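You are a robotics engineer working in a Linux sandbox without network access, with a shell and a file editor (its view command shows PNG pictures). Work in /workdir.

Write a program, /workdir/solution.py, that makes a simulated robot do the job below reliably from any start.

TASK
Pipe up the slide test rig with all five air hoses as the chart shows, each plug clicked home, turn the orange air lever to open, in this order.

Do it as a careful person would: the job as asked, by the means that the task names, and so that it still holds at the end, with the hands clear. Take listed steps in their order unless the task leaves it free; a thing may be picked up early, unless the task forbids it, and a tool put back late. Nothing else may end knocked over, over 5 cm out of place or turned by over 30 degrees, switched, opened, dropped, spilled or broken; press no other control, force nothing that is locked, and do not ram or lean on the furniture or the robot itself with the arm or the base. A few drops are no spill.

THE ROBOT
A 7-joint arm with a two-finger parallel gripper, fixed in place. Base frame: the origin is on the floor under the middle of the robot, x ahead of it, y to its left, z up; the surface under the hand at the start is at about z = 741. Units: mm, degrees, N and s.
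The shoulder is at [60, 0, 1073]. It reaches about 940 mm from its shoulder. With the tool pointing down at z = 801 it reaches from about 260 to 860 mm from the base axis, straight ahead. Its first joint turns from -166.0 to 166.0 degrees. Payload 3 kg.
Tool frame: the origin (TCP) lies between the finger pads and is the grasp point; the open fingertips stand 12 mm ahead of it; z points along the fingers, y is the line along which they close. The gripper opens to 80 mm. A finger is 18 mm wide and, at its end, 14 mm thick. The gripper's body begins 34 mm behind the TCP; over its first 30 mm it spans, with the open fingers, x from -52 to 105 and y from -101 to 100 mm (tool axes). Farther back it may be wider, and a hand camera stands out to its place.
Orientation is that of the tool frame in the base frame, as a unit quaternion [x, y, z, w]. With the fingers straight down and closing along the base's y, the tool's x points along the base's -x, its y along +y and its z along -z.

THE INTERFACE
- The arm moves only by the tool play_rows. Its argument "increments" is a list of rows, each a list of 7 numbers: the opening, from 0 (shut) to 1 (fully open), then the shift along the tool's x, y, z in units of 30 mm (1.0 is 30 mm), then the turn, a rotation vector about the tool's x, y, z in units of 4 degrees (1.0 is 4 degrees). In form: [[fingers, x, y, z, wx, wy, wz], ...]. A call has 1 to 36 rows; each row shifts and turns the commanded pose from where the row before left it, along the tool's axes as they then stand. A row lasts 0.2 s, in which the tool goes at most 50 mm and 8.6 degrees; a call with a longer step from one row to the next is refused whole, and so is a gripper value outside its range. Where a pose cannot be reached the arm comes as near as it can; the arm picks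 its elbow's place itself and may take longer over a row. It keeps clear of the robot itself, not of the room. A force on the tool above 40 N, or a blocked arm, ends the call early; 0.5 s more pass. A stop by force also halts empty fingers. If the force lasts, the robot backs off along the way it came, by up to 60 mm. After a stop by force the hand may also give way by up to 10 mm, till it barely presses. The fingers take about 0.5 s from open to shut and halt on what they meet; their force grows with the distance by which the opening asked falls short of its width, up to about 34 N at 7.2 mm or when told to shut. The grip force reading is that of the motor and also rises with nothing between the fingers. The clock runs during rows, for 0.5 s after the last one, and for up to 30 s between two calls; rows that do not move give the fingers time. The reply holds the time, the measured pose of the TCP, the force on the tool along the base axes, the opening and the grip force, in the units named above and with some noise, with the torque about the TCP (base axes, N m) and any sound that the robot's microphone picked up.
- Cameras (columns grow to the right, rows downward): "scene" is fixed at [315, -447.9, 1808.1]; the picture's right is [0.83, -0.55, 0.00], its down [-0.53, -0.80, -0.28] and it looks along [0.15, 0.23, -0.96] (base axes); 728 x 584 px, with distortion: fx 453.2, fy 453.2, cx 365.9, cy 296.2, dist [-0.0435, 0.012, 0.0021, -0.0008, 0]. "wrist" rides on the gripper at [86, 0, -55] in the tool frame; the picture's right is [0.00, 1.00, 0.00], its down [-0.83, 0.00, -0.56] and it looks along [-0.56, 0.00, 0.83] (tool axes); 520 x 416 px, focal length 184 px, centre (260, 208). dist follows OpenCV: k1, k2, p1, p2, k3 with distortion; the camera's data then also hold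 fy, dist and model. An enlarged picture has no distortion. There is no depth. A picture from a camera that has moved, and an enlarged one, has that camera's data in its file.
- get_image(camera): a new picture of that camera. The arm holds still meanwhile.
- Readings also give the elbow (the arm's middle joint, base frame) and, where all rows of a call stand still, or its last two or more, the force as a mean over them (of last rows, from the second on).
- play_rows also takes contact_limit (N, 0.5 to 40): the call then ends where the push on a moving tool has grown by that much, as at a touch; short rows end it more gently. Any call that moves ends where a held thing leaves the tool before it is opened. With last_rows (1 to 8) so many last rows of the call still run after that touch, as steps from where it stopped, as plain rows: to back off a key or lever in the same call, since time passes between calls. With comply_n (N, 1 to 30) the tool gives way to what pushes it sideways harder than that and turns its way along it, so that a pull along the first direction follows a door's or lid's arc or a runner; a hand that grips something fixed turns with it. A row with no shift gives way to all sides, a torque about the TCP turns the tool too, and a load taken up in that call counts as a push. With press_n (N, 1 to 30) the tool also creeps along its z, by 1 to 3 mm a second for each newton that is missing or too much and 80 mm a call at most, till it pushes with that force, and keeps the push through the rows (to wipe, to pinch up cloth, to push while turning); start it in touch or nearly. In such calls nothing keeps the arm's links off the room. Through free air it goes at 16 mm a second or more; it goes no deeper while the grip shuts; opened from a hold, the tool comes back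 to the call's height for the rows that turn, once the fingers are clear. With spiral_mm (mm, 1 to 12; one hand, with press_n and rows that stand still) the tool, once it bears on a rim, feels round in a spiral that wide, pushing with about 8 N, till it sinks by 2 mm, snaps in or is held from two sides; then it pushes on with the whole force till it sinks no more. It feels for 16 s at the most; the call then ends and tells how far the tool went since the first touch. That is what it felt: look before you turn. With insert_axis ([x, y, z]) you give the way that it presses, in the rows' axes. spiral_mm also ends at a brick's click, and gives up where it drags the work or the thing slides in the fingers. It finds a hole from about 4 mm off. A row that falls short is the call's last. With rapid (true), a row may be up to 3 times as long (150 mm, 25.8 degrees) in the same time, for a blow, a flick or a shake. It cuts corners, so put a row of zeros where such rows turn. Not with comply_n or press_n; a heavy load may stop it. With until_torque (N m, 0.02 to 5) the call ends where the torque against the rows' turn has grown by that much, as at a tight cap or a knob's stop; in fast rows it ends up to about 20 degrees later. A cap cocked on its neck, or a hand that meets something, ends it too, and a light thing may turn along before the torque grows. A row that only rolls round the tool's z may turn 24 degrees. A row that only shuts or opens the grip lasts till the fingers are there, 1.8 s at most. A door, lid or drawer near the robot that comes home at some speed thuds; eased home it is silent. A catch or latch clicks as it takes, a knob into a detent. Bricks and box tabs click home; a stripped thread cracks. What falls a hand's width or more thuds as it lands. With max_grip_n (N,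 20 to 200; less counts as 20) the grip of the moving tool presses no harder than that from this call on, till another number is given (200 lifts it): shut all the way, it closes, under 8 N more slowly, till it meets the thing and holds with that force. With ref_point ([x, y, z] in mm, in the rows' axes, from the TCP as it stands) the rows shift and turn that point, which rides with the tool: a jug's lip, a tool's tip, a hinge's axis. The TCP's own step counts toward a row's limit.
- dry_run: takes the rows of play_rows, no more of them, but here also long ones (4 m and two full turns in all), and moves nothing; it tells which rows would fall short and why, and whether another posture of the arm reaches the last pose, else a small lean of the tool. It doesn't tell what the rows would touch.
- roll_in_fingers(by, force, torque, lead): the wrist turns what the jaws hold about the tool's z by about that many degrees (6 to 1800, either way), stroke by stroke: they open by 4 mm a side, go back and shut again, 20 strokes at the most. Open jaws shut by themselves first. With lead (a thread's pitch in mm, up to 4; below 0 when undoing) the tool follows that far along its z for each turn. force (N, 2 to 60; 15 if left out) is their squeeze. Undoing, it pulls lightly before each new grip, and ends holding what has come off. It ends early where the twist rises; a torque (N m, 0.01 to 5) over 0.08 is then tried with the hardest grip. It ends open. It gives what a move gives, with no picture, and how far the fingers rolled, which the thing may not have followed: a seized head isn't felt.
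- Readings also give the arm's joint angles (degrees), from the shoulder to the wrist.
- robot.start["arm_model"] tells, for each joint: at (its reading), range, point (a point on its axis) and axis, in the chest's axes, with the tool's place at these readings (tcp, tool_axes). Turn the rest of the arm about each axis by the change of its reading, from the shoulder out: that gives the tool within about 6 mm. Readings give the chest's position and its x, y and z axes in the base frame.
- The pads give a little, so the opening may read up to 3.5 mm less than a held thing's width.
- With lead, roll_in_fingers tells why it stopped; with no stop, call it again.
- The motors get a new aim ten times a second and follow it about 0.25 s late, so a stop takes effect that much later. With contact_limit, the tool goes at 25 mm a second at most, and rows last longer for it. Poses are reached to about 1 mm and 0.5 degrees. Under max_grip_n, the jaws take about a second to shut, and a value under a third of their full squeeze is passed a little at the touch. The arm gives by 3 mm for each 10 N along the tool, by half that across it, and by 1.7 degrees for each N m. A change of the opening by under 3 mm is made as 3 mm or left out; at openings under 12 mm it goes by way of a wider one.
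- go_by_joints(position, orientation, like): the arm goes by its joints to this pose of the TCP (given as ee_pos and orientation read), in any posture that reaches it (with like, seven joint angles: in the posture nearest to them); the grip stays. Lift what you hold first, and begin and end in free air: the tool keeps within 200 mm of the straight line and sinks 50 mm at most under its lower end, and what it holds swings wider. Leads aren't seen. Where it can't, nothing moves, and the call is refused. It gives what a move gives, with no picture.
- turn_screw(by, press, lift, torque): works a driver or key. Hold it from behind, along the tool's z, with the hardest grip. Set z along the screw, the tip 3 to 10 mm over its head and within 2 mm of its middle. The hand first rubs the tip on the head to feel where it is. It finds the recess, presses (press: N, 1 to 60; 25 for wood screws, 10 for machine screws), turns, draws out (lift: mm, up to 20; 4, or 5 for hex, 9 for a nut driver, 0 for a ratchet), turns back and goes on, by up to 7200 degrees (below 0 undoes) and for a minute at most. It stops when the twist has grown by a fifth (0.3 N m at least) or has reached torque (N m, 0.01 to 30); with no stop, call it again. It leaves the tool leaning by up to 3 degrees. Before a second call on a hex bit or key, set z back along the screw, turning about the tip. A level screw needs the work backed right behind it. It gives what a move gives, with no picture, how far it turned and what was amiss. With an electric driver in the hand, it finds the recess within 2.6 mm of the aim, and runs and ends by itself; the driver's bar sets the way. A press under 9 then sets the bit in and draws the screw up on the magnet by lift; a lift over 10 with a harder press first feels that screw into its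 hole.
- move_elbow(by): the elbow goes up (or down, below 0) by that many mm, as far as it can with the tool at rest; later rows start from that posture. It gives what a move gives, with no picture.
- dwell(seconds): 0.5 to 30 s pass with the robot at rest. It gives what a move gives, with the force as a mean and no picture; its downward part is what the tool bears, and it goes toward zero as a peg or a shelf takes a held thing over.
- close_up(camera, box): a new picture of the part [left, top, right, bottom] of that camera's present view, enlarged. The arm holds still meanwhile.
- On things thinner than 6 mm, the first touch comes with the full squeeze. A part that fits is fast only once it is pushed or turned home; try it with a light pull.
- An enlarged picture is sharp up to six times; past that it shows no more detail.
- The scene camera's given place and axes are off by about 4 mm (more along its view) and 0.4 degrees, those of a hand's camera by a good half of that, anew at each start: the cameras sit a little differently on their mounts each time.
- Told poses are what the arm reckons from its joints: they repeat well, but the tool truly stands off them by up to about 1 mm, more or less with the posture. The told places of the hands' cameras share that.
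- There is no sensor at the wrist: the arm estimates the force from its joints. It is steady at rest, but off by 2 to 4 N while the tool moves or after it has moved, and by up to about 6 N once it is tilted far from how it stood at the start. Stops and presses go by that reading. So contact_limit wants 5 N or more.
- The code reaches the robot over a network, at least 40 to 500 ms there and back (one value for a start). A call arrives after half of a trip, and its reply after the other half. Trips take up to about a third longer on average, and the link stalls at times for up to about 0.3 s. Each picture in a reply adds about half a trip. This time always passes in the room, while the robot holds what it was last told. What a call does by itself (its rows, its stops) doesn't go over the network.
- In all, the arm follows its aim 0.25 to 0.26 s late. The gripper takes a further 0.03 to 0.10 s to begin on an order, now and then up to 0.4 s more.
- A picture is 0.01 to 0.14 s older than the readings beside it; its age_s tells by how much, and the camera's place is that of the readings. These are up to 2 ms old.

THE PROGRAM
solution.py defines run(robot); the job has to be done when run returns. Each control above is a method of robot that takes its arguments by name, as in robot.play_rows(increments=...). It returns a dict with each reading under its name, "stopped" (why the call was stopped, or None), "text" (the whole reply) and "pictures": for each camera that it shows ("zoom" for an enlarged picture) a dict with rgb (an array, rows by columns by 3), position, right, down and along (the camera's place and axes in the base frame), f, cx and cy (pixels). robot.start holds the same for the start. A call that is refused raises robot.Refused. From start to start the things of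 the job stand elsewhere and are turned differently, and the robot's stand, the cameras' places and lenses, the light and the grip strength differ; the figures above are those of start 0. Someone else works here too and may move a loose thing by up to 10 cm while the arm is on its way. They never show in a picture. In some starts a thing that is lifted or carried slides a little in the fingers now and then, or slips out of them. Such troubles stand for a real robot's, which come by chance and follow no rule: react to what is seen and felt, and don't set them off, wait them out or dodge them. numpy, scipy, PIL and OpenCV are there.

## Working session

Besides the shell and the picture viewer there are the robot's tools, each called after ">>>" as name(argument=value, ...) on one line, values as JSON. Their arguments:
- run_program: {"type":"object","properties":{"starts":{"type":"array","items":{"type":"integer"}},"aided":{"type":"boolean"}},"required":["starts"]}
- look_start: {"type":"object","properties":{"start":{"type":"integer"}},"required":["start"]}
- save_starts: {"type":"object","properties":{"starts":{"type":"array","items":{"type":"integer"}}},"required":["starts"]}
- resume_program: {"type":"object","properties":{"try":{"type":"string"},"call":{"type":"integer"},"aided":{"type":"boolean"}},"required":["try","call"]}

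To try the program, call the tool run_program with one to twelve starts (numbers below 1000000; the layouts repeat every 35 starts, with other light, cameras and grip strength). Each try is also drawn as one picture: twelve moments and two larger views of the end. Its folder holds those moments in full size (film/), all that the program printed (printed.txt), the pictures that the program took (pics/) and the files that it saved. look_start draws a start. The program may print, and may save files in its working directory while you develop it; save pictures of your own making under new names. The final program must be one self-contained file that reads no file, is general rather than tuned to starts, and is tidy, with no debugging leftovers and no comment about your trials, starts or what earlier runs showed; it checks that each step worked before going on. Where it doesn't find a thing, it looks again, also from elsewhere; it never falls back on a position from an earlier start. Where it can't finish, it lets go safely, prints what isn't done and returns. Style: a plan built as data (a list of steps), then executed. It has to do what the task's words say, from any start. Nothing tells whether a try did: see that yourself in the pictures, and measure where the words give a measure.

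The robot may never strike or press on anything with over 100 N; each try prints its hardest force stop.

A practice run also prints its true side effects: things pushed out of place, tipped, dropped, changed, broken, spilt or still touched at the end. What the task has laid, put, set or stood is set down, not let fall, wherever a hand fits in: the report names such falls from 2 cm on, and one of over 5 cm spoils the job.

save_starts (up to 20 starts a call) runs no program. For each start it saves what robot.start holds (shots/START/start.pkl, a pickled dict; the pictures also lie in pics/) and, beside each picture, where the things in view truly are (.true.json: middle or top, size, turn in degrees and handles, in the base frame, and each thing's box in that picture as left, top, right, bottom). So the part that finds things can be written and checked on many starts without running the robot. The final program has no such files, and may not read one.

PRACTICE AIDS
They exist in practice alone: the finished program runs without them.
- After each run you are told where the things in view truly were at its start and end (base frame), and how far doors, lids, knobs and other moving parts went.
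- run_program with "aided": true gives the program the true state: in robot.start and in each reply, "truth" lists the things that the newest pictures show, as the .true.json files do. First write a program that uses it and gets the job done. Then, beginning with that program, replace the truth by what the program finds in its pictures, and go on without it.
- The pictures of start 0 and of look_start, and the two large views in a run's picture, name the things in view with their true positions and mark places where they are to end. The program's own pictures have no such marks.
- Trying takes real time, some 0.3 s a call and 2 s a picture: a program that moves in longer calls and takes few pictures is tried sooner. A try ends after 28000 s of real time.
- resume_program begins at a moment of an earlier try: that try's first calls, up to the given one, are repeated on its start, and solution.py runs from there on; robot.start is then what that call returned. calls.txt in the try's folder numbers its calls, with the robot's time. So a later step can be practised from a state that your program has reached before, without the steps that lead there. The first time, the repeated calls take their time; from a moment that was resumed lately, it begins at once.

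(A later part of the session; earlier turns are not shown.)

```bash
cd /workdir; wc -l src/*; cat src/a_head.py src/b_vision.py
```

```text
  125 src/a_head.py
  452 src/b_vision.py
  178 src/c_arm.py
  274 src/d_plan.py
  501 src/e_job.py
  111 src/z_dev.py
 1641 total
"""Pipe up the slide test rig as its chart shows, then open the air lever.

The work is done in the rig's frame: the origin is under port P on the face of
the rig, the first axis (a) runs into the rig, the second (u) to the left along
it, and the third is the height. Lengths are in mm and angles in degrees.
A tool pose is (a, u, z, yaw, tilt); a plug's pose is (a, u, z, heading, pitch).
"""
import itertools
from dataclasses import dataclass

import cv2
import numpy as np
from scipy import ndimage, optimize
from scipy.spatial.transform import Rotation

# The rig, the hoses and the bench.
TABLE_Z = 741.0
HOSE_Z = TABLE_Z + 3.0
PLUG_Z = TABLE_Z + 6.5
PORT_Z = TABLE_Z + 41.0
RIG_TOP = TABLE_Z + 108.0
PORTS = {"AIR": 350.0, "OPEN A": 250.0, "SHUT A": 170.0, "A2": 70.0, "A4": 35.0,
         "P": 0.0, "B4": -35.0, "B2": -70.0, "SHUT B": -170.0, "OPEN B": -250.0}
VALVE_PORTS = ("A2", "A4", "P", "B4", "B2")
CHART = [("yellow", "B4", "OPEN B"), ("yellow", "A4", "OPEN A"), ("blue", "B2", "SHUT B"),
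         ("blue", "A2", "SHUT A"), ("red", "P", "AIR")]
PORT_COLOURS = {port: colour for colour, *ports in CHART for port in ports}
HOSE_LENGTH = {"blue": 315.0, "yellow": 455.0, "red": 625.0}
PLUG_HALF = 23.0
SEATED_A = -13.0
MAT_CENTRE = np.array([-175.0, 39.0])
MAT_HALF = np.array([128.0, 418.0])
LEVER_PIVOT = np.array([26.0, 350.0])
LEVER_ARM = 46.0
LEVER_Z = TABLE_Z + 104.0

# The hand, in the tool's frame.
CAMERA_PLACE = np.array([86.0, 0.0, -55.0])
CAMERA_AXES = np.array([[0.0, 1.0, 0.0], [-0.83, 0.0, -0.56], [-0.56, 0.0, 0.83]])
FINGER_WIDTH = 18.0
FINGER_THICKNESS = 14.0


class Setback(Exception):
    """A step did not turn out as planned."""


# ---------------------------------------------------------------- geometry

def unit(heading):
    angle = np.radians(heading)
    return np.stack([np.cos(angle), np.sin(angle)], axis=-1)


def bearing(vector):
    return np.degrees(np.arctan2(vector[..., 1], vector[..., 0]))


def wrap(angle):
    return (angle + 180.0) % 360.0 - 180.0


def length(vector):
    return np.linalg.norm(vector, axis=-1)


def at_height(points, z):
    points = np.asarray(points, float)
    return np.concatenate([points, np.broadcast_to(z, points.shape[:-1])[..., None]], axis=-1)


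def mesh(*axes):
    return np.stack(np.meshgrid(*axes, indexing="ij"), axis=-1)


def lattice(*axes):
    return mesh(*axes).reshape(-1, len(axes)).astype(float)


def port_place(port):
    return np.array([0.0, PORTS[port], PORT_Z])


def tool_axes(yaw, tilt):
    """Fingers down, leaning forward by `tilt`, with the camera behind them."""
    return Rotation.from_euler("ZY", [yaw, -tilt], degrees=True).as_matrix() * [-1, 1, -1]


def plug_axis(pose):
    pitch = np.radians(pose[..., 4])
    return at_height(unit(pose[..., 3]) * np.cos(pitch)[..., None], np.sin(pitch))


def maximise(score, guess, spread, rounds=8, count=240):
    """Cross-entropy search; `score` rates an array of parameter rows."""
    random = np.random.default_rng(0)
    mean, spread = np.array(guess, float), np.array(spread, float)
    cover = np.diag(spread ** 2)
    for _ in range(rounds):
        rows = random.multivariate_normal(mean, cover, count, method="eigh")
        best = rows[np.argsort(score(rows))[-count // 8:]]
        cover = 0.75 * (best - mean).T @ (best - mean) / len(best) + 0.25 * cover
        mean = best.mean(axis=0)
    return mean, float(score(mean[None])[0])


class Frame:
    """A level frame, placed and turned in the robot's base frame."""

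    def __init__(self, x=0.0, y=0.0, yaw=0.0, z=0.0):
        self.origin = np.array([x, y, z], float)
        self.yaw = yaw
        self.axes = Rotation.from_euler("z", yaw, degrees=True).as_matrix()

    def to_base(self, points):
        return self.origin + np.asarray(points) @ self.axes.T

    def from_base(self, points):
        return (np.asarray(points) - self.origin) @ self.axes

    def moved(self, a, u, yaw, z=0.0):
        x, y, height = self.to_base([a, u, z])
        return Frame(x, y, self.yaw + yaw, height)


# ------------------------------------------------------------------ vision

def ramp(values, low, high):
    return np.clip((values - low) / (high - low), 0.0, 1.0)


def lookup(image, pixels):
    """Interpolated values of an image at (column, row) places; 0 outside."""
    return ndimage.map_coordinates(image, [pixels[..., 1], pixels[..., 0]], order=1)


class Camera:
    """Where a picture was taken from; `mount` corrects the camera's told place."""

    def __init__(self, picture, frame, mount=np.zeros(6)):
        told = np.array([picture[key] for key in ("right", "down", "along")], float)
        self.eye = frame.from_base(np.array(picture["position"]) + mount[:3] @ told)
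        self.axes = Rotation.from_rotvec(mount[3:], degrees=True).as_matrix() @ told @ frame.axes
        self.focal = picture["f"]
        self.centre = np.array([picture["cx"], picture["cy"]]) - 0.5
        self.distortion = picture.get("dist")

    def project(self, points):
        local = (points - self.eye) @ self.axes.T
        flat = local[..., :2] / np.maximum(local[..., 2:], 1.0)
        if self.distortion is not None:
            radius = np.minimum((flat ** 2).sum(axis=-1, keepdims=True), 1.5)
            flat = flat * (1 + self.distortion[0] * radius + self.distortion[1] * radius ** 2)
        return flat * self.focal + self.centre

    def cast(self, points, z):
        """Where the lines of sight through these points meet the level z."""
        rays = points - self.eye
        return (self.eye + rays * (z - self.eye[2]) / rays[..., 2:])[..., :2]


class View(Camera):
    """A picture, with maps of how much each pixel looks like each material."""

    def __init__(self, picture, frame, mount=np.zeros(6)):
        super().__init__(picture, frame, mount)
        self.picture = picture
        red, green, blue = cv2.split(cv2.GaussianBlur(picture["rgb"].astype(np.float32), (0, 0), 0.7))
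        top = np.maximum(np.maximum(red, green), blue) + 10.0
        low = np.minimum(np.minimum(red, green), blue) + 10.0
        self.light = np.log(top)
        self.maps = {"blue": ramp((blue - np.maximum(red, green)) / top, 0.10, 0.38),
                     "red": ramp((red - np.maximum(green, blue)) / top, 0.25, 0.55),
                     "yellow": ramp((np.minimum(red, green) - blue) / top, 0.30, 0.58),
                     "orange": ramp(np.minimum((red - green) / top, (red - blue) / top - 0.25), 0.15, 0.3),
                     "green": ramp((green - np.maximum(red, blue)) / top, 0.06, 0.16),
                     "grey": ramp(low / top, 0.50, 0.68),
                     "seen": np.ones_like(top)}
        self.maps["black"] = ramp(self.light - np.median(self.light), -0.25, -0.65)

    def sample(self, name, points):
        return lookup(self.maps[name], self.project(points))


def thick_strands(view, points):
    """Which points of a grid of 1 mm, near the camera, lie within a hose."""
    tint = sum(view.sample(colour, points) for colour in HOSE_LENGTH)
    return ndimage.binary_erosion(tint > 0.6, np.ones((3, 3)))


def find_mat(view):
    """The rig's frame, roughly, from the green mat in a view given in the base frame."""
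    cell = 6.0
    grid = mesh(np.arange(-400, 1250, cell), np.arange(-1050, 1050, cell))
    green = view.sample("green", at_height(grid, TABLE_Z))
    best = (0.0, None)
    for yaw in np.arange(-90.0, 90.0, 3.0):
        local = mesh(*[np.arange(-80, 81) * cell] * 2) @ Frame(yaw=yaw).axes[:2, :2]
        beyond = (np.abs(local) - MAT_HALF).max(axis=-1)
        kernel = (beyond < 0) - 2.0 * ((beyond > 10) & (beyond < 40))
        fit = cv2.filter2D(green, -1, kernel.astype(np.float32), borderType=cv2.BORDER_CONSTANT)
        if fit.max() > best[0]:
            best = (fit.max(), [*grid[np.unravel_index(fit.argmax(), fit.shape)], yaw])
    if best[0] * cell ** 2 < 0.35 * 4 * MAT_HALF.prod():
        return None
    steps = np.linspace(-0.97, 0.97, 24)
    rim = np.vstack([lattice([-1, 1], steps), lattice(steps[::2], [-1, 1])])
    outward = np.trunc(rim)

    def contrast(rows):
        total = 0.0
        for offset in (-8.0, -2.0, 2.0, 8.0):
            a, u = (rim * MAT_HALF + offset * outward).T
            points = (rows[:, None, :2] + a[:, None] * unit(rows[:, None, 2])
                      + u[:, None] * unit(rows[:, None, 2] + 90))
            total = total - np.sign(offset) * view.sample("green", at_height(points, TABLE_Z)).mean(axis=1)
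        return total

    (x, y, yaw), _ = maximise(contrast, best[1], [8, 8, 1.5])
    if unit(yaw) @ [x, y] < 0:
        yaw += 180.0
    return Frame(x, y, wrap(yaw)).moved(*-MAT_CENTRE, 0.0)


def bore_contrast(view, places):
    """How much darker a bore at each place would be than its rim, all the way round."""
    circle = np.insert(unit(np.arange(0, 360, 22.5)), 0, 0.0, axis=1)
    rim, edge, core = (lookup(view.light, view.project(places[..., None, :] + radius * circle))
                       for radius in (3.65, 2.75, 1.2))
    step = rim - (2 * edge + core) / 3
    return step.mean(axis=-1) - 0.5 * step.std(axis=-1)


def find_port_row(view):
    """The shift along a and u that brings the valve block's five ports to where they are seen."""
    shifts = lattice(np.arange(-30, 30, 1.0), np.arange(-22, 22, 0.7), [0])
    row = lattice([0], [PORTS[port] for port in VALVE_PORTS], [PORT_Z])
    contrast = np.clip(bore_contrast(view, shifts[:, None] + row), -0.2, 0.6).mean(axis=1)
    return shifts[contrast.argmax(), :2] if contrast.max() > 0.2 else None


def find_bore(view, port, within):
    """The place on the rig's face where the bore of a port is seen, or None."""
    steps = np.arange(-within, within + 0.1, 0.5)
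    places = lattice([0], PORTS[port] + steps, PORT_Z + steps)
    start = places[bore_contrast(view, places).argmax()]
    place, contrast = maximise(lambda rows: bore_contrast(view, rows), start, [0, 0.3, 0.3], 4, 80)
    return place if contrast > 0.15 else None


def adjust(frame, mount, sightings):
    """The rig's frame and the camera's mount that best fit (picture, port, pixel) sightings."""
    def misfit(values):
        trial = frame.moved(*values[:4])
        errors = [(Camera(picture, trial, values[4:]).project(port_place(port)) - pixel)
                  * 1000.0 / picture["f"] for picture, port, pixel in sightings]
        return np.concatenate([*errors, [trial.origin[2] / 1.5], values[4:7] / 2.5, values[7:] / 0.3])

    fit = optimize.least_squares(misfit, np.r_[0, 0, 0, 0, mount], loss="soft_l1", x_scale="jac")
    return frame.moved(*fit.x[:4]), fit.x[4:], np.median(np.abs(fit.fun))


def plug_points(view, poses, points):
    """Places on plugs from rows of (distance toward the tip, radius, angle from the side in view)."""
    centre, axis = poses[:, None, :3], plug_axis(poses)[:, None]
    side = np.cross(axis, view.eye - centre)
    side /= length(side)[..., None]
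    near, across = (points[:, 1:2] * unit(points[:, 2])).T
    return centre + points[:, :1] * axis + near[:, None] * np.cross(side, axis) + across[:, None] * side


PLUG_PARTS = {"body": lattice([-12, -7, -2, 3], [6.5], [-55, -20, 20, 55]),
              "flank": lattice([-12, -7, -2, 3], [8.5], [-90, 90]),
              "sleeve": lattice([8, 11.5], [6.5], [-45, -15, 15, 45]),
              "boot": lattice([-21, -19], [3.3], [-30, 0, 30]),
              "hose": lattice([-28, -26], [2.2], [0])}


def plug_likeness(view, colour, poses):
    """How well plugs at these poses match the picture, from 0 to 1."""
    def share(name, part):
        return view.sample(name, plug_points(view, poses, PLUG_PARTS[part])).mean(axis=1)

    body = share(colour, "body")
    sleeve = (share("grey", "sleeve") + 1 - share(colour, "sleeve") - share("green", "sleeve")) / 2
    boot = (share("black", "boot") + 1 - share(colour, "boot")) / 2
    outline = (share(colour, "hose") + 1 - share(colour, "flank")) / 2
    return (body ** 2 * np.prod(0.2 + 0.8 * np.clip([sleeve, boot, outline], 0, 1), axis=0)) ** 0.4


def plug_outline(view, pose, held):
    """Points just inside and just outside the visible outline of a plug's coloured body."""
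    to_eye = view.eye - pose[:3]
    along = to_eye @ plug_axis(pose)
    aside = np.sqrt(to_eye @ to_eye - along ** 2)
    gap = max(0.3, 2.0 * length(to_eye) / view.focal)
    lengthwise = np.array([gap * length(to_eye) / aside, 0, 0])
    radial = np.array([0, gap, 0])
    arc = np.linspace(-55, 55, 9)
    grazing = np.degrees(np.arccos(6.5 / aside))
    parts = [(lattice([5.5], [6.35], arc), lengthwise),
             (lattice([-13.8] if held else np.linspace(-13, 4, 6), [6.35], [-grazing, grazing]), radial)]
    if along < -1.2 * aside:
        flanks = np.arange(90, 141, 7.0)
        parts += [(lattice([-14], [6.33], np.r_[flanks, -flanks]), radial),
                  (lattice([-15], [4.2], np.linspace(-90, 90, 9)), -radial)]
    else:
        parts += [(lattice([-15], [5.0 if along < -15 else 6.0], arc), -lengthwise)]
    return (np.vstack([points - step for points, step in parts]),
            np.vstack([points + step for points, step in parts]))


def fit_plug(view, colour, pose, spread, held=False):
    """The pose near the given one whose outline fits best, and how sharp that fit is (0 to 1)."""
    inner, outer = plug_outline(view, pose, held)
    start, spread = np.array(pose, float), np.array(spread, float)
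    scale = view.focal / length(view.eye - pose[:3])
    for blur, share in ((0.5 * spread[:3].max() * scale, 1.0), (1.2, 0.4)):
        image = cv2.GaussianBlur(view.maps[colour], (0, 0), blur)

        def contrast(poses):
            inside, outside = (lookup(image, view.project(plug_points(view, poses, points)))
                               for points in (inner, outer))
            stray = (((poses - start) / np.maximum(spread, 1e-3)) ** 2).sum(axis=1)
            return (inside - outside).mean(axis=1) - 0.002 * stray / blur

        pose, sharpness = maximise(contrast, pose, spread * share, 10)
    return pose, sharpness


class Sheet:
    """A view laid flat on the table, one cell to the millimetre."""

    def __init__(self, view, low, high):
        self.view, self.low = view, np.array(low, float)
        points = at_height(mesh(np.arange(low[0], high[0]), np.arange(low[1], high[1])), HOSE_Z)
        pixels = view.project(points).astype(np.float32)
        self.maps = {name: cv2.remap(view.maps[name], pixels, None, cv2.INTER_LINEAR)
                     for name in (*HOSE_LENGTH, "seen")}

    def other_than(self, colour):
        return sum(self.maps[name] for name in HOSE_LENGTH if name != colour)

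    def cells(self, points):
        return (points - self.low)[..., ::-1]

    def read(self, image, points):
        return lookup(image, self.cells(points))

    def draw(self, image, points, width, value):
        line = np.round(self.cells(points) * 8).astype(np.int32)
        cv2.polylines(image, [line], False, value, int(width), shift=3)


def find_plugs(sheet, colour):
    """The poses of the plugs of one colour that lie on the table."""
    view, tint, plugs = sheet.view, sheet.maps[colour].copy(), []
    for _ in range(16):
        bulk = cv2.GaussianBlur(tint, (0, 0), 4.5)
        if bulk.max() < 0.55:
            break
        peak = np.unravel_index(bulk.argmax(), bulk.shape) + sheet.low
        trials = lattice(peak[0] + np.arange(-6, 7, 3), peak[1] + np.arange(-6, 7, 3),
                         [PLUG_Z], np.arange(-180, 180, 15), [0])
        trials[:, :2] += 5.0 * unit(trials[:, 3])
        pose, likeness = maximise(lambda poses: plug_likeness(view, colour, poses),
                                  trials[plug_likeness(view, colour, trials).argmax()], [1.5, 1.5, 0, 8, 0], 4, 120)
        if likeness > 0.7 and pose[0] < -8 and all(length(pose[:2] - other[:2]) > 10 for other in plugs):
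            plugs.append(fit_plug(view, colour, pose, [1, 1, 0, 3, 0])[0])
            sheet.draw(tint, pose[:2] + np.array([[-11.0], [1.0]]) * unit(pose[3]), 13, 0.0)
        else:
            sheet.draw(tint, np.array([peak, peak]), 12, 0.0)
    return plugs


def trace_hose(sheet, colour, start, heading, goals=(), taken=(), limit=np.inf, step=4.0):
    """Follow a hose from a plug's boot by a beam search, off the paths that other hoses have `taken`.

    `goals` are the (place, heading) of the other boots. Gives the cheapest path to each goal
    that is reached, as {index: (cost, path)}, and under None the part that is clearly seen.
    """
    own = cv2.GaussianBlur(sheet.maps[colour], (0, 0), 1.2)
    others = sheet.other_than(colour)
    bodies = [(place + np.array([[12.0], [32.0]]) * unit(toward), 15) for place, toward in goals]
    for line, width in bodies + [(path, 6) for path in taken]:
        sheet.draw(own, line, width, 0.0)
        sheet.draw(others, line, width, 1.0)
    toll = np.minimum(1.0 - np.minimum(own / 0.85, 1.0), 1.0 - 0.45 * np.minimum(others, 1.0))
    turns = np.array([-36, -22, -12, -5, 0, 5, 12, 22, 36.0])
    paths, headings, costs, doubled = np.array([[start]]), np.array([heading]), np.zeros(1), np.zeros(1)
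    results = {None: (0.0, paths[0])}
    full = HOSE_LENGTH[colour]
    for count in range(1, int(min(1.2 * full, limit) / step)):
        parent = np.repeat(np.arange(len(paths)), len(turns))
        turn = np.tile(turns, len(paths))
        headings = headings[parent] + turn
        tips = paths[parent, -1] + step * unit(headings)
        costs = costs[parent] + 1.0 - sheet.read(1.0 - toll, tips) + 1.6 * (turn / 36) ** 2
        order = np.argsort(costs)
        keys = np.round(at_height(tips / 2.5, headings / 20))[order] @ [1e6, 1e3, 1]
        keep = order[np.sort(np.unique(keys, return_index=True)[1])[:240]]
        paths = np.concatenate([paths[parent[keep]], tips[keep, None]], axis=1)
        on_itself = length(paths[:, :-5] - paths[:, -1:]).min(axis=1, initial=np.inf) < 3.5
        doubled = (doubled[parent[keep]] + 1) * on_itself
        headings, costs = headings[keep], costs[keep] + 0.9 * (doubled > 4)
        if count * step < full and costs[0] - 0.5 * count < results[None][0]:
            results[None] = (costs[0] - 0.5 * count, paths[0])
        for index, (place, toward) in enumerate(goals):
            arrived = (length(paths[:, -1] - place) < 5) & (np.abs(wrap(headings - toward)) < 60)
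            if arrived.any() and count * step > 0.5 * full:
                cost = costs[arrived.argmax()] + max(0.1 * (count * step - full), 0.18 * (full - count * step))
                if cost < results.get(index, (0.45 * full / step,))[0]:
                    results[index] = (cost, paths[arrived.argmax()])
    return results


@dataclass(eq=False)
class End:
    """One plug of a hose, and the port that it sits in, if any."""
    pose: np.ndarray
    port: str = None
    seen: bool = True

    def point(self, along):
        return self.pose[:3] + along * plug_axis(self.pose)


@dataclass(eq=False)
class Hose:
    """`path` runs from the first end's boot to the last one's; `whole` if it was seen all the way.

    `covered` marks the nodes of the path that another strand lies across.
    """
    colour: str
    ends: list
    path: np.ndarray
    whole: bool
    covered: np.ndarray = None

    @property
    def arcs(self):
        return np.r_[0, np.cumsum(length(np.diff(self.path, axis=0)))]

    def node(self, end):
        return 0 if end is self.ends[0] else len(self.path) - 1

    def slack(self, end):
        """The length of hose from this end to each node."""
        return np.abs(self.arcs - self.arcs[self.node(end)])

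    def least_slack(self, end):
        """The same, allowing that the trace may have changed strands where the hose meets itself."""
        slack = self.slack(end)
        nearest = np.where(length(self.path[:, None] - self.path) < 14, slack, np.inf).min(axis=1)
        return (nearest + np.abs(slack[:, None] - slack)).min(axis=1)

    def leaving(self, end):
        return self.path if end is self.ends[0] else self.path[::-1]


def locate(hose, node, survey, views):
    """Where a node of a hose is in space: near the survey's line of sight, where the near views see it too."""
    stretch = at_height(hose.path[node - 2:node + 3], HOSE_Z)
    trials = lattice(np.arange(-5, 5.1, 0.8), np.arange(-5, 5.1, 0.8), np.arange(-2, 70, 1.5))
    heights = HOSE_Z + trials[:, 2:]
    points = at_height(survey.cast(stretch, heights[..., None]) + trials[:, None, :2], heights)
    match = 1.0
    for view in views:
        blur = 1.5 * view.focal / length(view.eye - stretch[2])
        match = match * lookup(cv2.GaussianBlur(view.maps[hose.colour], (0, 0), blur), view.project(points))
    match = match.mean(axis=1)
    best = (match - 0.012 * length(trials[:, :2]) - 0.002 * trials[:, 2]).argmax()
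    if match[best] < 0.3:
        raise Setback(f"the {hose.colour} hose is no longer where it was")
    return points[best, 2]


def stretch_about(sheet, colour, place, heading):
    """A short path of a hose on both sides of a place on it, and that place's number in the path."""
    back, onward = (trace_hose(sheet, colour, place, heading + turn, limit=44)[None][1] for turn in (180, 0))
    return np.vstack([back[::-1], onward[1:]]), len(back) - 1


def seated_pose(port):
    return np.array([SEATED_A, PORTS[port], PORT_Z, 0.0, 0.0])


def find_in_port(view, port):
    """The pose of a plug of the port's colour that sticks in it, or None."""
    colour = PORT_COLOURS[port]
    trials = seated_pose(port) + lattice(np.arange(-10, 3, 2), [-1.5, 0, 1.5], [0], [0], [0])
    likeness = view.sample(colour, plug_points(view, trials, PLUG_PARTS["body"])).mean(axis=1)
    likeness += plug_likeness(view, colour, trials)
    if likeness.max() < 1.3:
        return None
    pose, sharpness = fit_plug(view, colour, trials[likeness.argmax()], [1.5, 1, 0, 1, 0])
    return pose if sharpness > 0.25 else None


def is_seen_home(view, port):
    pose = find_in_port(view, port)
    return pose is not None and pose[0] > SEATED_A - 2.2


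def pair_ends(sheet, colour, ends, known):
    """The hoses that these plugs belong to, beside those that are `known` already."""
    taken = [hose.path for hose in known if hose.whole]
    boots = [sheet.view.cast(end.point(-PLUG_HALF - 1), HOSE_Z) for end in ends]
    traces, links = [], []
    for index, end in enumerate(ends):
        goals = [(boot, other.pose[3]) for boot, other in zip(boots, ends)]
        traces.append(trace_hose(sheet, colour, boots[index], end.pose[3] + 180, goals, taken))
        links += [(cost, index, other, path) for other, (cost, path) in traces[-1].items()
                  if other not in (None, index)]
    for index, other in itertools.combinations(range(len(ends)), 2):
        first, second = traces[index][None][1], traces[other][None][1]
        path = np.vstack([first, second[::-1]])
        if length(np.diff(path, axis=0)).sum() < 1.15 * HOSE_LENGTH[colour]:
            links.append((1000 + length(first[-1] - second[-1]), index, other, path))
    hoses, free = [], set(range(len(ends)))
    for cost, index, other, path in sorted(links, key=lambda link: link[0]):
        if {index, other} <= free:
            free -= {index, other}
            hoses.append(Hose(colour, [ends[index], ends[other]], path, cost < 1000))
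    for index in free:
        path = traces[index][None][1]
        heading = bearing(path[-1] - path[max(len(path) - 4, 0)])
        hidden = End(np.r_[path[-1] + PLUG_HALF * unit(heading), PLUG_Z, heading, 0], seen=False)
        hoses.append(Hose(colour, [ends[index], hidden], path, False))
    return hoses


class Scene:
    """The plugs and hoses in one view of the table; `plugged` gives the poses of the plugs in ports."""

    def __init__(self, view, low, high, plugged):
        self.sheet = Sheet(view, low, high)
        self.ends = {}
        for colour in HOSE_LENGTH:
            ends = [End(pose, port) for port, pose in plugged.items() if PORT_COLOURS[port] == colour]
            taken = [view.cast(end.pose[:3], PLUG_Z) for end in ends]
            self.ends[colour] = ends + [End(pose) for pose in find_plugs(self.sheet, colour)
                                        if all(length(pose[:2] - place) > 14 for place in taken)]

    def hoses(self, colour, joined):
        """The hoses of one colour; `joined` holds the pairs of ports that a hose is known to join."""
        ends, hoses = self.ends[colour], []
        for ports in joined:
            pair = [end for end in ends if end.port in ports]
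            if len(pair) == 2:
                hoses += pair_ends(self.sheet, colour, pair, hoses)
                ends = [end for end in ends if end not in pair]
        hoses += pair_ends(self.sheet, colour, ends, hoses)
        for hose in hoses:
            hose.covered = self.sheet.read(self.sheet.other_than(colour), hose.path) > 0.5
            for other in hoses:
                touching = length(hose.path[:, None] - other.path) < 5
                if other is hose:
                    touching &= np.abs(hose.arcs[:, None] - hose.arcs) > 40
                hose.covered |= touching.any(axis=1)
        return hoses

    def clutter(self, colour, own_path, own_ends=()):
        """A map of what lies on the table, but for the given part of a hose; plugs weigh more."""
        sheet = self.sheet
        own = sheet.maps[colour].copy()
        sheet.draw(own, own_path, 9, 0.0)
        for end in own_ends:
            sheet.draw(own, np.array([end.point(-17)[:2], end.point(5)[:2]]), 19, 0.0)
        image = np.minimum(own + sheet.other_than(colour), 1.0)
        for end in itertools.chain(*self.ends.values()):
            if end.port is None and end not in own_ends:
                sheet.draw(image, np.array([end.point(-20)[:2], end.point(20)[:2]]), 5, 3.0)
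                sheet.draw(image, np.array([end.point(-10)[:2], end.point(9)[:2]]), 12, 3.0)
        return image
```

```bash
cd /workdir; cat src/c_arm.py src/d_plan.py
```

```text
# --------------------------------------------------------------------- arm

class Joints:
    """The arm's kinematics, to tell which poses it takes with its elbow up."""

    def __init__(self, start):
        model, chest = start["arm_model"], np.array(start["chest position"])
        self.at, self.range = np.array(model["at"]), np.array(model["range"])
        self.points, self.tcp = np.array(model["point"]) + chest, np.array(model["tcp"]) + chest
        self.axes = np.array(model["axis"]) / length(np.array(model["axis"]))[:, None]
        self.tool = np.array(model["tool_axes"]).T

    def forward(self, angles):
        """The tool's place and axes, and their Jacobian."""
        turns = Rotation.from_rotvec(self.axes * (angles - self.at)[:, None], degrees=True).as_matrix()
        turn, shift, axes, points = np.eye(3), np.zeros(3), [], []
        for axis, point, step in zip(self.axes, self.points, turns):
            axes.append(turn @ axis)
            points.append(turn @ point + shift)
            shift, turn = shift + turn @ (point - step @ point), turn @ step
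        place, axes = turn @ self.tcp + shift, np.array(axes)
        return place, turn @ self.tool, np.vstack([np.cross(axes, place - points).T, 200 * axes.T])

    def solve(self, place, yaw, tilt):
        """Joint angles, with the arm in one upright plane, that come nearest to a base-frame pose.

        Gives None if the pose is out of reach, or if its sideways lean would wring the wrist.
        """
        azimuth = bearing(place - self.points[0])
        outward, sideways = tilt * unit(yaw - azimuth)
        axes = tool_axes(azimuth, outward)
        angles = np.array([azimuth, 25, 0, 120, 0, 35, 0])
        for _ in range(25):
            now, turned, jacobian = self.forward(angles)
            error = np.r_[place - now, 200 * Rotation.from_matrix(axes @ turned.T).as_rotvec()]
            if length(error) < 3.0:
                angles[6] += azimuth - yaw
                spare = np.minimum(angles - self.range[:, 0], self.range[:, 1] - angles)
                wring = np.degrees(np.arctan2(abs(sideways), max(angles[5], 6.0)))
                return angles if spare.min() > 8 and wring < min(55, spare[6] + 15) else None
            jacobian[:, [2, 4]] = 0.0
            change = jacobian.T @ np.linalg.solve(jacobian @ jacobian.T + 100 * np.eye(6), error)
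            angles = angles + np.clip(np.degrees(change), -20, 20)
        return None


class Arm:
    """Moves the tool and takes pictures, in the rig's frame."""

    def __init__(self, robot):
        self.robot = robot
        self.joints = Joints(robot.start)
        self.frame, self.mount = Frame(), np.zeros(6)
        self.reading = robot.start
        self.opening = robot.start["grip_width"]
        self.aim = np.zeros(5)
        self.sounds = ""

    def call(self, control, **arguments):
        try:
            reply = getattr(self.robot, control)(**arguments)
        except self.robot.Refused as refusal:
            raise Setback(f"{control} was refused: {refusal}") from refusal
        self.sounds += "".join(line for line in reply["text"].splitlines() if line.startswith("heard"))
        if "ee_pos" in reply:
            self.reading = reply
        return reply

    def heard(self, sound):
        """How often this sound came since the last time of asking."""
        count = self.sounds.count(sound)
        self.sounds = self.sounds.replace(sound, "")
        return count

    @property
    def width(self):
        return self.reading["grip_width"]

    @property
    def force(self):
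        return np.array(self.reading["contact_force"]) @ self.frame.axes

    @property
    def pose(self):
        axes = self.frame.axes.T @ Rotation.from_quat(self.reading["orientation"]).as_matrix()
        yaw = self.aim[3] + wrap(bearing(-axes[:, 0]) - self.aim[3])
        return np.r_[self.frame.from_base(self.reading["ee_pos"]), yaw, -np.degrees(np.arcsin(axes[2, 0]))]

    def in_base(self, pose):
        return self.frame.to_base(pose[:3]), self.frame.axes @ tool_axes(*pose[3:])

    def posture(self, pose):
        return self.joints.solve(self.frame.to_base(pose[:3]), pose[3] + self.frame.yaw, pose[4])

    def rows(self, poses, pace, loaded=False):
        """Rows through the poses, at `pace` mm a row (one number, or one for each pose).

        With `loaded` they go on from the last aim, which a load keeps the tool away from.
        """
        if loaded:
            before, (place, axes) = self.aim, self.in_base(self.aim)
        else:
            before, place = self.pose, np.array(self.reading["ee_pos"])
            axes = Rotation.from_quat(self.reading["orientation"]).as_matrix()
        rows = []
        for pose, step in zip(np.array(poses, float), np.broadcast_to(pace, len(poses))):
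            change = pose - before
            count = int(np.ceil(max(length(change[:3]) / step, length(change[3:]) / 8, 1)))
            for index in range(1, count + 1):
                next_place, next_axes = self.in_base(before + change * index / count)
                turn = Rotation.from_matrix(axes.T @ next_axes).as_rotvec(degrees=True)
                shift = axes.T @ (next_place - place)
                rows.append([self.opening / 80, *(shift / 30).tolist(), *(turn / 4).tolist()])
                place, axes = next_place, next_axes
            before = pose
        return rows

    def can_follow(self, *poses):
        return "fall short" not in self.call("dry_run", increments=self.rows(poses, 60)[:36])["text"]

    def move(self, *poses, pace=48.0, opening=None, rest=0, loaded=False, **limits):
        """Go through the poses and rest for so many rows. Gives False if the arm was stopped."""
        self.opening = self.opening if opening is None else float(opening)
        rows = self.rows(poses, pace, loaded) + [[self.opening / 80] + [0] * 6] * rest
        self.aim = np.array(poses[-1], float) if poses else self.aim
        for first in range(0, len(rows), 36):
            if self.call("play_rows", increments=rows[first:first + 36], **limits)["stopped"]:
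                self.aim = self.pose
                return False
        return True

    def travel(self, *poses, **options):
        """Move through free air, and make sure of having arrived."""
        self.move(*poses, **options)
        miss = self.pose - poses[-1]
        if length(miss[:3]) > 5 or length(miss[3:]) > 4:
            raise Setback(f"the arm did not arrive ({self.reading['stopped']})")

    def swing(self, pose):
        """Go to a pose high above the bench by the joints, ending with the elbow up."""
        place, axes = self.in_base(pose)
        like = self.posture(pose)
        posture = {} if like is None else {"like": like.tolist()}
        self.call("go_by_joints", position=place.tolist(),
                  orientation=Rotation.from_matrix(axes).as_quat().tolist(), **posture)
        self.aim = np.array(pose, float)

    def grip(self, opening):
        return self.move(opening=opening, rest=1)

    def view(self, picture):
        return View(picture, self.frame, self.mount)

    def picture(self, camera):
        return self.call("get_image", camera=camera)["pictures"][camera]

    def zoom(self, box):
        return self.call("close_up", camera="wrist", box=[int(side) for side in box])["pictures"]["zoom"]

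    def look_at(self, points):
        """An enlarged view from the hand of the part of its picture that holds these points."""
        wrist = self.robot.start["pictures"]["wrist"]
        rows, columns = wrist["rgb"].shape[:2]
        pose = self.pose
        axes = tool_axes(*pose[3:])
        local = ((points - pose[:3]) @ axes - CAMERA_PLACE) @ CAMERA_AXES.T
        pixels = local[:, :2] / local[:, 2:] * wrist["f"] + [wrist["cx"], wrist["cy"]]
        size = np.array([columns, rows])
        half = size / 2 * np.clip((np.ptp(pixels, axis=0) / size).max(), 1 / 6, 1)
        middle = np.clip((pixels.min(axis=0) + pixels.max(axis=0)) / 2, half, size - half)
        return self.view(self.zoom([*(middle - half), *(middle + half)]))

    def look_wide(self):
        """Two enlarged halves of the hand's picture, joined."""
        left, right = self.zoom([10, 45, 260, 245]), self.zoom([260, 45, 510, 245])
        return self.view({**left, "rgb": np.hstack([left["rgb"], right["rgb"]])})


# ---------------------------------------------------------------- planning

HAND = np.vstack([lattice([-18, 18], np.linspace(-101, 101, 21), [-34]),
                  lattice([-26, 26], [-101, 101], [-70, -100]),
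                  lattice([-52, -31], [-16, 0, 16], [-45, -82]),
                  lattice([91], [-25, -12, 0, 12, 25], [-52]),
                  lattice([107], [-25, 25], [-73])])
HOLD_AT = -7.0
YAW_RANGE = (-120, 165)
GOOD_ENOUGH = 5.0


@dataclass
class Grasp:
    """`lag` is the turn that a plug taken so still needs once the hand faces the rig."""
    cost: float
    pose: np.ndarray
    opening: float
    lag: float = 0.0


class Hold:
    """How a plug sits in the jaws."""

    def __init__(self, tool, plug):
        self.offset = (plug[:3] - tool[:3]) @ tool_axes(*tool[3:])
        self.turn = wrap(plug[3:] - tool[3:])

    @classmethod
    def as_planned(cls, tool):
        return cls(tool, np.r_[tool[:2] - HOLD_AT * unit(tool[3]), PLUG_Z, tool[3], 0])

    def plug(self, tool):
        return np.r_[tool[:3] + tool_axes(*tool[3:]) @ self.offset, tool[3:] + self.turn]

    def tool(self, tip, heading, tilt):
        """The tool's pose that puts the plug's tip at a place."""
        pose = np.r_[0, 0, 0, heading - self.turn[0], tilt]
        return pose + np.r_[tip - End(self.plug(pose)).point(PLUG_HALF), 0, 0]

    def tilt_for(self, port):
        """The tool's lean for pushing the plug into this port, or None if it needs a new grip."""
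        tilt = np.clip(-self.turn[1], least_tilt(port), 27)
        ahead, _, height, _, pitch = self.plug(np.array([0, 0, 0, 0, tilt]))
        return tilt if abs(pitch) < 4.5 and 2.5 < ahead < 14 and -13 < height < 1 else None


def wrist_yaw(heading):
    """The yaw, about the middle of the wrist's range, at which the tool has this heading."""
    return wrap(heading - 25.0) + 25.0


def touch_height(tilt):
    """The tool's height when its fingertips touch the mat."""
    return TABLE_Z + 1.2 + unit(tilt) @ [12.0, FINGER_WIDTH / 2]


def least_tilt(port):
    """The lean that keeps the hand's body off the valves and the lever when a plug goes home."""
    return 16.0 if port == "AIR" else 5.0 if port in VALVE_PORTS and port != "P" else 0.0


def best_tilt(port):
    return max(least_tilt(port) + 4, 12.0)


def hand_is_clear(pose, opening, plugged):
    """Whether the hand keeps off the rig and off the plugs in it."""
    reach = opening / 2 + FINGER_THICKNESS
    fingers = lattice([-9, 9], [-reach, -opening / 2, opening / 2, reach], [12, -15])
    a, u, z = (pose[:3] + np.vstack([HAND, fingers]) @ tool_axes(*pose[3:]).T).T
    hit = (a > -5) & (z < RIG_TOP)
    for port in plugged:
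        hit |= (a > -40) & (np.abs(u - PORTS[port]) < 13) & (z < PORT_Z + 9.5)
    return not hit.any()


def jaw_clutter(sheet, clutter, own, place, yaw, opening):
    """The cost of other things lying within the jaws, and of the thing itself lying under a finger."""
    reach = opening / 2 + FINGER_THICKNESS + 1
    local = lattice(np.arange(-10.0, 10.1, 2), np.arange(-reach, reach + 0.1, 1.5))
    points = place + local[:, :1] * unit(yaw) + local[:, 1:] * unit(yaw + 90)
    under = np.abs(local[:, 1]) > opening / 2 - 1
    return 0.4 * (sheet.read(clutter, points).sum() + sheet.read(own, points[under]).sum())


def snag_cost(hose, node, targets):
    """The cost of carrying a node of a hose to each target, back over a strand that covers the hose near by."""
    crossings = hose.path[hose.covered] - hose.path[node]
    nearness = ramp(np.abs(hose.arcs[hose.covered] - hose.arcs[node]), 130, 70)
    beyond = (targets - hose.path[node]) @ crossings.T >= (crossings ** 2).sum(axis=1)
    return 7.0 * (beyond * nearness).max(axis=-1, initial=0.0)


def plug_grasps(scene, colour, end, stub, port, winding):
    """Ways to take a plug from the table, which has to be turned back by `winding` to go into its port.

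    Near the rig the hand comes down askew and the closing jaws turn the plug. Where the wrist
    cannot make the whole turn, the plug is taken either way round, to be laid down part of the way.
    """
    sheet = scene.sheet
    clutter = scene.clutter(colour, stub, [end])
    own = np.zeros_like(clutter)
    sheet.draw(own, stub, 5, 1.0)
    heading = winding + wrap(end.pose[3] - winding)
    options = []
    for skew, slide, turn in itertools.product((0, -15, 15, -30, 30, -42, 42, -52, 52), (0, -3, 3), (0, 180)):
        place = end.point(HOLD_AT + slide + abs(skew) / 12)[:2]
        yaw = wrist_yaw(heading + skew + turn)
        lag = round(heading + skew - yaw)
        cosine, sine = unit(abs(skew))
        opening = min((FINGER_WIDTH * sine + 13) / cosine, 46) + 8
        cost = jaw_clutter(sheet, clutter, own, place, yaw, opening) + (skew / 30) ** 2 + 0.1 * abs(slide)
        if lag:
            cost += 1.0 + abs(lag) / 180
        if turn == 0 and abs(yaw - np.clip(-lag, *YAW_RANGE)) < 60:
            lag = 0
        for tilt in (0.0, 12.0) if lag else (best_tilt(port), best_tilt(port) - 3, 5.0, 0.0, 23.0):
            extra = 0.0 if lag else 1.5 if tilt < least_tilt(port) else 0.05 * abs(best_tilt(port) - tilt)
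            options.append(Grasp(cost + extra, np.r_[place, touch_height(tilt) + 1.3, yaw, tilt], opening, lag))
    return options


def feasible(arm, options, plugged):
    """The grasps that the hand has room and reach for, the cheapest first."""
    for grasp in sorted(options, key=lambda option: option.cost):
        if hand_is_clear(grasp.pose, grasp.opening, plugged) and arm.posture(grasp.pose) is not None:
            yield grasp


def hose_grasps(scene, colour, path, node):
    """Ways to pinch a hose at one node of its path."""
    sheet = scene.sheet
    near = path[max(node - 10, 0):node + 11]
    clutter = scene.clutter(colour, near)
    own = np.zeros_like(clutter)
    sheet.draw(own, near, 5, 1.0)
    heading = bearing(path[min(node + 2, len(path) - 1)] - path[max(node - 2, 0)])
    bend = np.abs(wrap(np.diff(bearing(np.diff(path[max(node - 6, 0):node + 7:2], axis=0))))).sum()
    options = []
    for skew, turn in itertools.product((0, -25, 25, -45, 45, -58, 58, -67, 67), (0, 180)):
        yaw = wrap(heading + skew + turn)
        cosine, sine = unit(abs(skew))
        opening = (FINGER_WIDTH * sine + 5) / cosine + 12
        cost = jaw_clutter(sheet, clutter, own, path[node], yaw, opening)
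        cost += (skew / 50) ** 2 + (yaw / 150) ** 2 + (bend / 90) ** 2
        for tilt in (0.0, 14.0, 25.0):
            options.append(Grasp(cost + tilt / 25, np.r_[path[node], touch_height(tilt), yaw, tilt], opening))
    return options


def place_cost(sheet, crowd, centres, headings):
    """How awkward it would be to take plugs that lie at these places."""
    cosine, sine = np.abs(np.moveaxis(unit(headings), -1, 0))
    room = np.maximum(101 * sine + 20 * cosine, 55) + 20
    cost = (np.maximum(room + centres[..., 0], 0) / 20) ** 2
    cost += (np.maximum(-centres[..., 0] - 280, 0) / 15) ** 2
    cost += (np.maximum(np.abs(centres[..., 1] - 60) - 360, 0) / 20) ** 2
    cost += 3.0 * ramp(np.abs(wrap(headings)), 85, 135)
    return cost + sum(weight * sheet.read(crowd, centres - behind * unit(headings))
                      for behind, weight in ((5, 36.0), (40, 10.0), (70, 6.0)))


def trail(end, slack, start, targets):
    """Where a plug ends up, and its heading, when its hose is drawn from start to each target."""
    boot = np.tile(end.point(-PLUG_HALF)[:2], (len(targets), 1))
    centre = np.tile(end.pose[:2], (len(targets), 1))
    slack = max(0.93 * slack, length(boot[0] - start))
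    for share in np.linspace(0.05, 1, 20):
        hand = start + share * (targets - start)
        span = length(boot - hand)[:, None]
        boot = hand + (boot - hand) * np.minimum(slack / span, 1.0)
        centre = boot + PLUG_HALF * (centre - boot) / length(centre - boot)[:, None]
    return centre, bearing(centre - boot)


def tug_outcome(sheet, crowd, hose, stuck, node, targets):
    """The cost of how the plugs lie after a node of the hose is drawn to each target, and the turn of the hose there."""
    start = hose.path[node]
    cost, turns, weights, centres, idle = 0.0, 0.0, 0.0, [], 1.0
    for end in hose.ends:
        slack = hose.slack(end)[node]
        if end.port:
            boot = end.point(-PLUG_HALF)[:2]
            for reach, penalty in ((slack, 100.0), (hose.least_slack(end)[node], 1.5)):
                cost += penalty * (length(targets - boot) > max(0.85 * reach - 15, length(start - boot)))
            continue
        centre, heading = trail(end, slack, start, targets)
        unmoved = ramp(length(centre - end.pose[:2]), 35, 15)
        at_rest = length(hose.path - targets[:, None]) < hose.slack(end) - slack - 40
        gaps = length(np.linspace(targets, centre, 12)[:, :, None] - hose.path).min(axis=0)
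        awkward = place_cost(sheet, crowd, centre, heading)
        awkward += 3.0 * ramp(np.where(at_rest, gaps, np.inf).min(axis=1), 25, 10)
        if end in stuck:
            cost += np.maximum(awkward, 5.0 * unmoved) + min(slack, 160) / 80
            idle *= unmoved
        else:
            cost += awkward * (1 - unmoved)
        turns += wrap(bearing(centre - targets) - bearing(end.pose[:2] - start)) / slack ** 2
        weights += 1 / slack ** 2
        centres.append(centre)
    if len(centres) == 2:
        cost += 14.0 * ramp(length(centres[0] - centres[1]), 75, 30)
    return cost + 20.0 * idle, turns / weights


def plan_tug(arm, scene, hose, stuck, plugged, setbacks):
    """Where to pinch a hose and where to draw it so that the plugs that are `stuck` can be taken.

    Gives the node of the hose's path, the grasp and the tool's pose at the end, or None.
    """
    path = hose.path
    crowd = cv2.GaussianBlur(scene.clutter(hose.colour, path, hose.ends), (0, 0), 15)
    shifts = np.vstack([far * unit(np.arange(0, 360, 20)) for far in (45, 75, 110, 150, 200, 250)])
    plans = []
    for node in range(3, len(path) - 3, 3):
        if any(end.port and hose.slack(end)[node] < 100 for end in hose.ends) or path[node, 0] < -330:
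            continue
        grasp = next(feasible(arm, hose_grasps(scene, hose.colour, path, node), plugged), None)
        if grasp is None:
            continue
        targets = path[node] + shifts
        cost, turns = tug_outcome(scene.sheet, crowd, hose, stuck, node, targets)
        cost += 1.5 * grasp.cost + setbacks(path[node]) + length(shifts) / 120 + snag_cost(hose, node, targets)
        cost += 100.0 * (np.abs(targets - [-192, 40]) > [123, 480]).any(axis=1)
        for index in np.argsort(cost)[:8]:
            yaw = np.clip(grasp.pose[3] + turns[index], -95, 130)
            plans.append((cost[index], node, grasp, np.r_[targets[index], touch_height(0) + 6, yaw, 0]))
    for cost, node, grasp, goal in sorted(plans, key=lambda plan: plan[0]):
        if cost < 100 and hand_is_clear(goal, 20, plugged) and arm.posture(goal) is not None:
            return node, grasp, goal
    return None


def free_spots(scene, hose, end, near, headings, setbacks):
    """Rows of (cost, a, u, heading) for laying down the plug `end`, the best first."""
    crowd = cv2.GaussianBlur(scene.clutter(hose.colour, hose.path, hose.ends), (0, 0), 15)
    spots = lattice(np.arange(-280, -69, 15), near[1] + np.arange(-150, 151, 15), headings)
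    places, headings = spots[:, :2], spots[:, 2]
    cost = place_cost(scene.sheet, crowd, places, headings) + np.abs(headings) / 40
    cost += length(places - near) / 80 + setbacks(places)
    for other in hose.ends:
        if other.port:
            span = length(places - PLUG_HALF * unit(headings) - other.point(-PLUG_HALF)[:2])
            cost += 100.0 * (span > HOSE_LENGTH[hose.colour] - 70)
        elif other is not end:
            cost += 5.0 * ramp(length(places - other.pose[:2]), 70, 30)
    return np.c_[cost, spots][np.argsort(cost)[:600]]


def hampers(hose, end, port):
    """Whether putting this plug in first would draw the hose across its other plug."""
    other, = (other for other in hose.ends if other is not end)
    if other.port:
        return False
    front = np.array([-100.0, PORTS[port]])
    path = hose.leaving(end)
    at_rest = length(path - front) + 60 < np.sort(hose.slack(end))
    corners = end.pose[:2], np.array([-35, PORTS[port]]), path[at_rest.argmax() if at_rest.any() else -1]
    strands = np.vstack([np.linspace(front, corner, 30) for corner in corners])
    return length(strands[:, None] - np.vstack([hose.leaving(other)[:10], other.pose[:2]])).min() < 22


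def assign_ports(hose, ports):
    """Each loose plug with its port and its winding, chosen so that the hose will end up without a loop."""
    first, last = hose.ends[::-1] if hose.ends[1].port else hose.ends
    headings = np.r_[first.pose[3] + 180, bearing(np.diff(hose.leaving(first)[::2], axis=0)), last.pose[3]]
    bend = wrap(np.diff(headings)).sum() + wrist_yaw(first.pose[3]) - wrist_yaw(last.pose[3])
    right, left = sorted(ports, key=PORTS.get)
    if first.port is None:
        return [(end, port, wrist_yaw(end.pose[3]))
                for end, port in zip((first, last), (left, right) if bend > 0 else (right, left))]
    port, needed = (right, 180) if first.port == left else (left, -180)
    return [(last, port, wrist_yaw(last.pose[3]) + (np.clip(bend - needed, -360, 360) if hose.whole else 0))]
```

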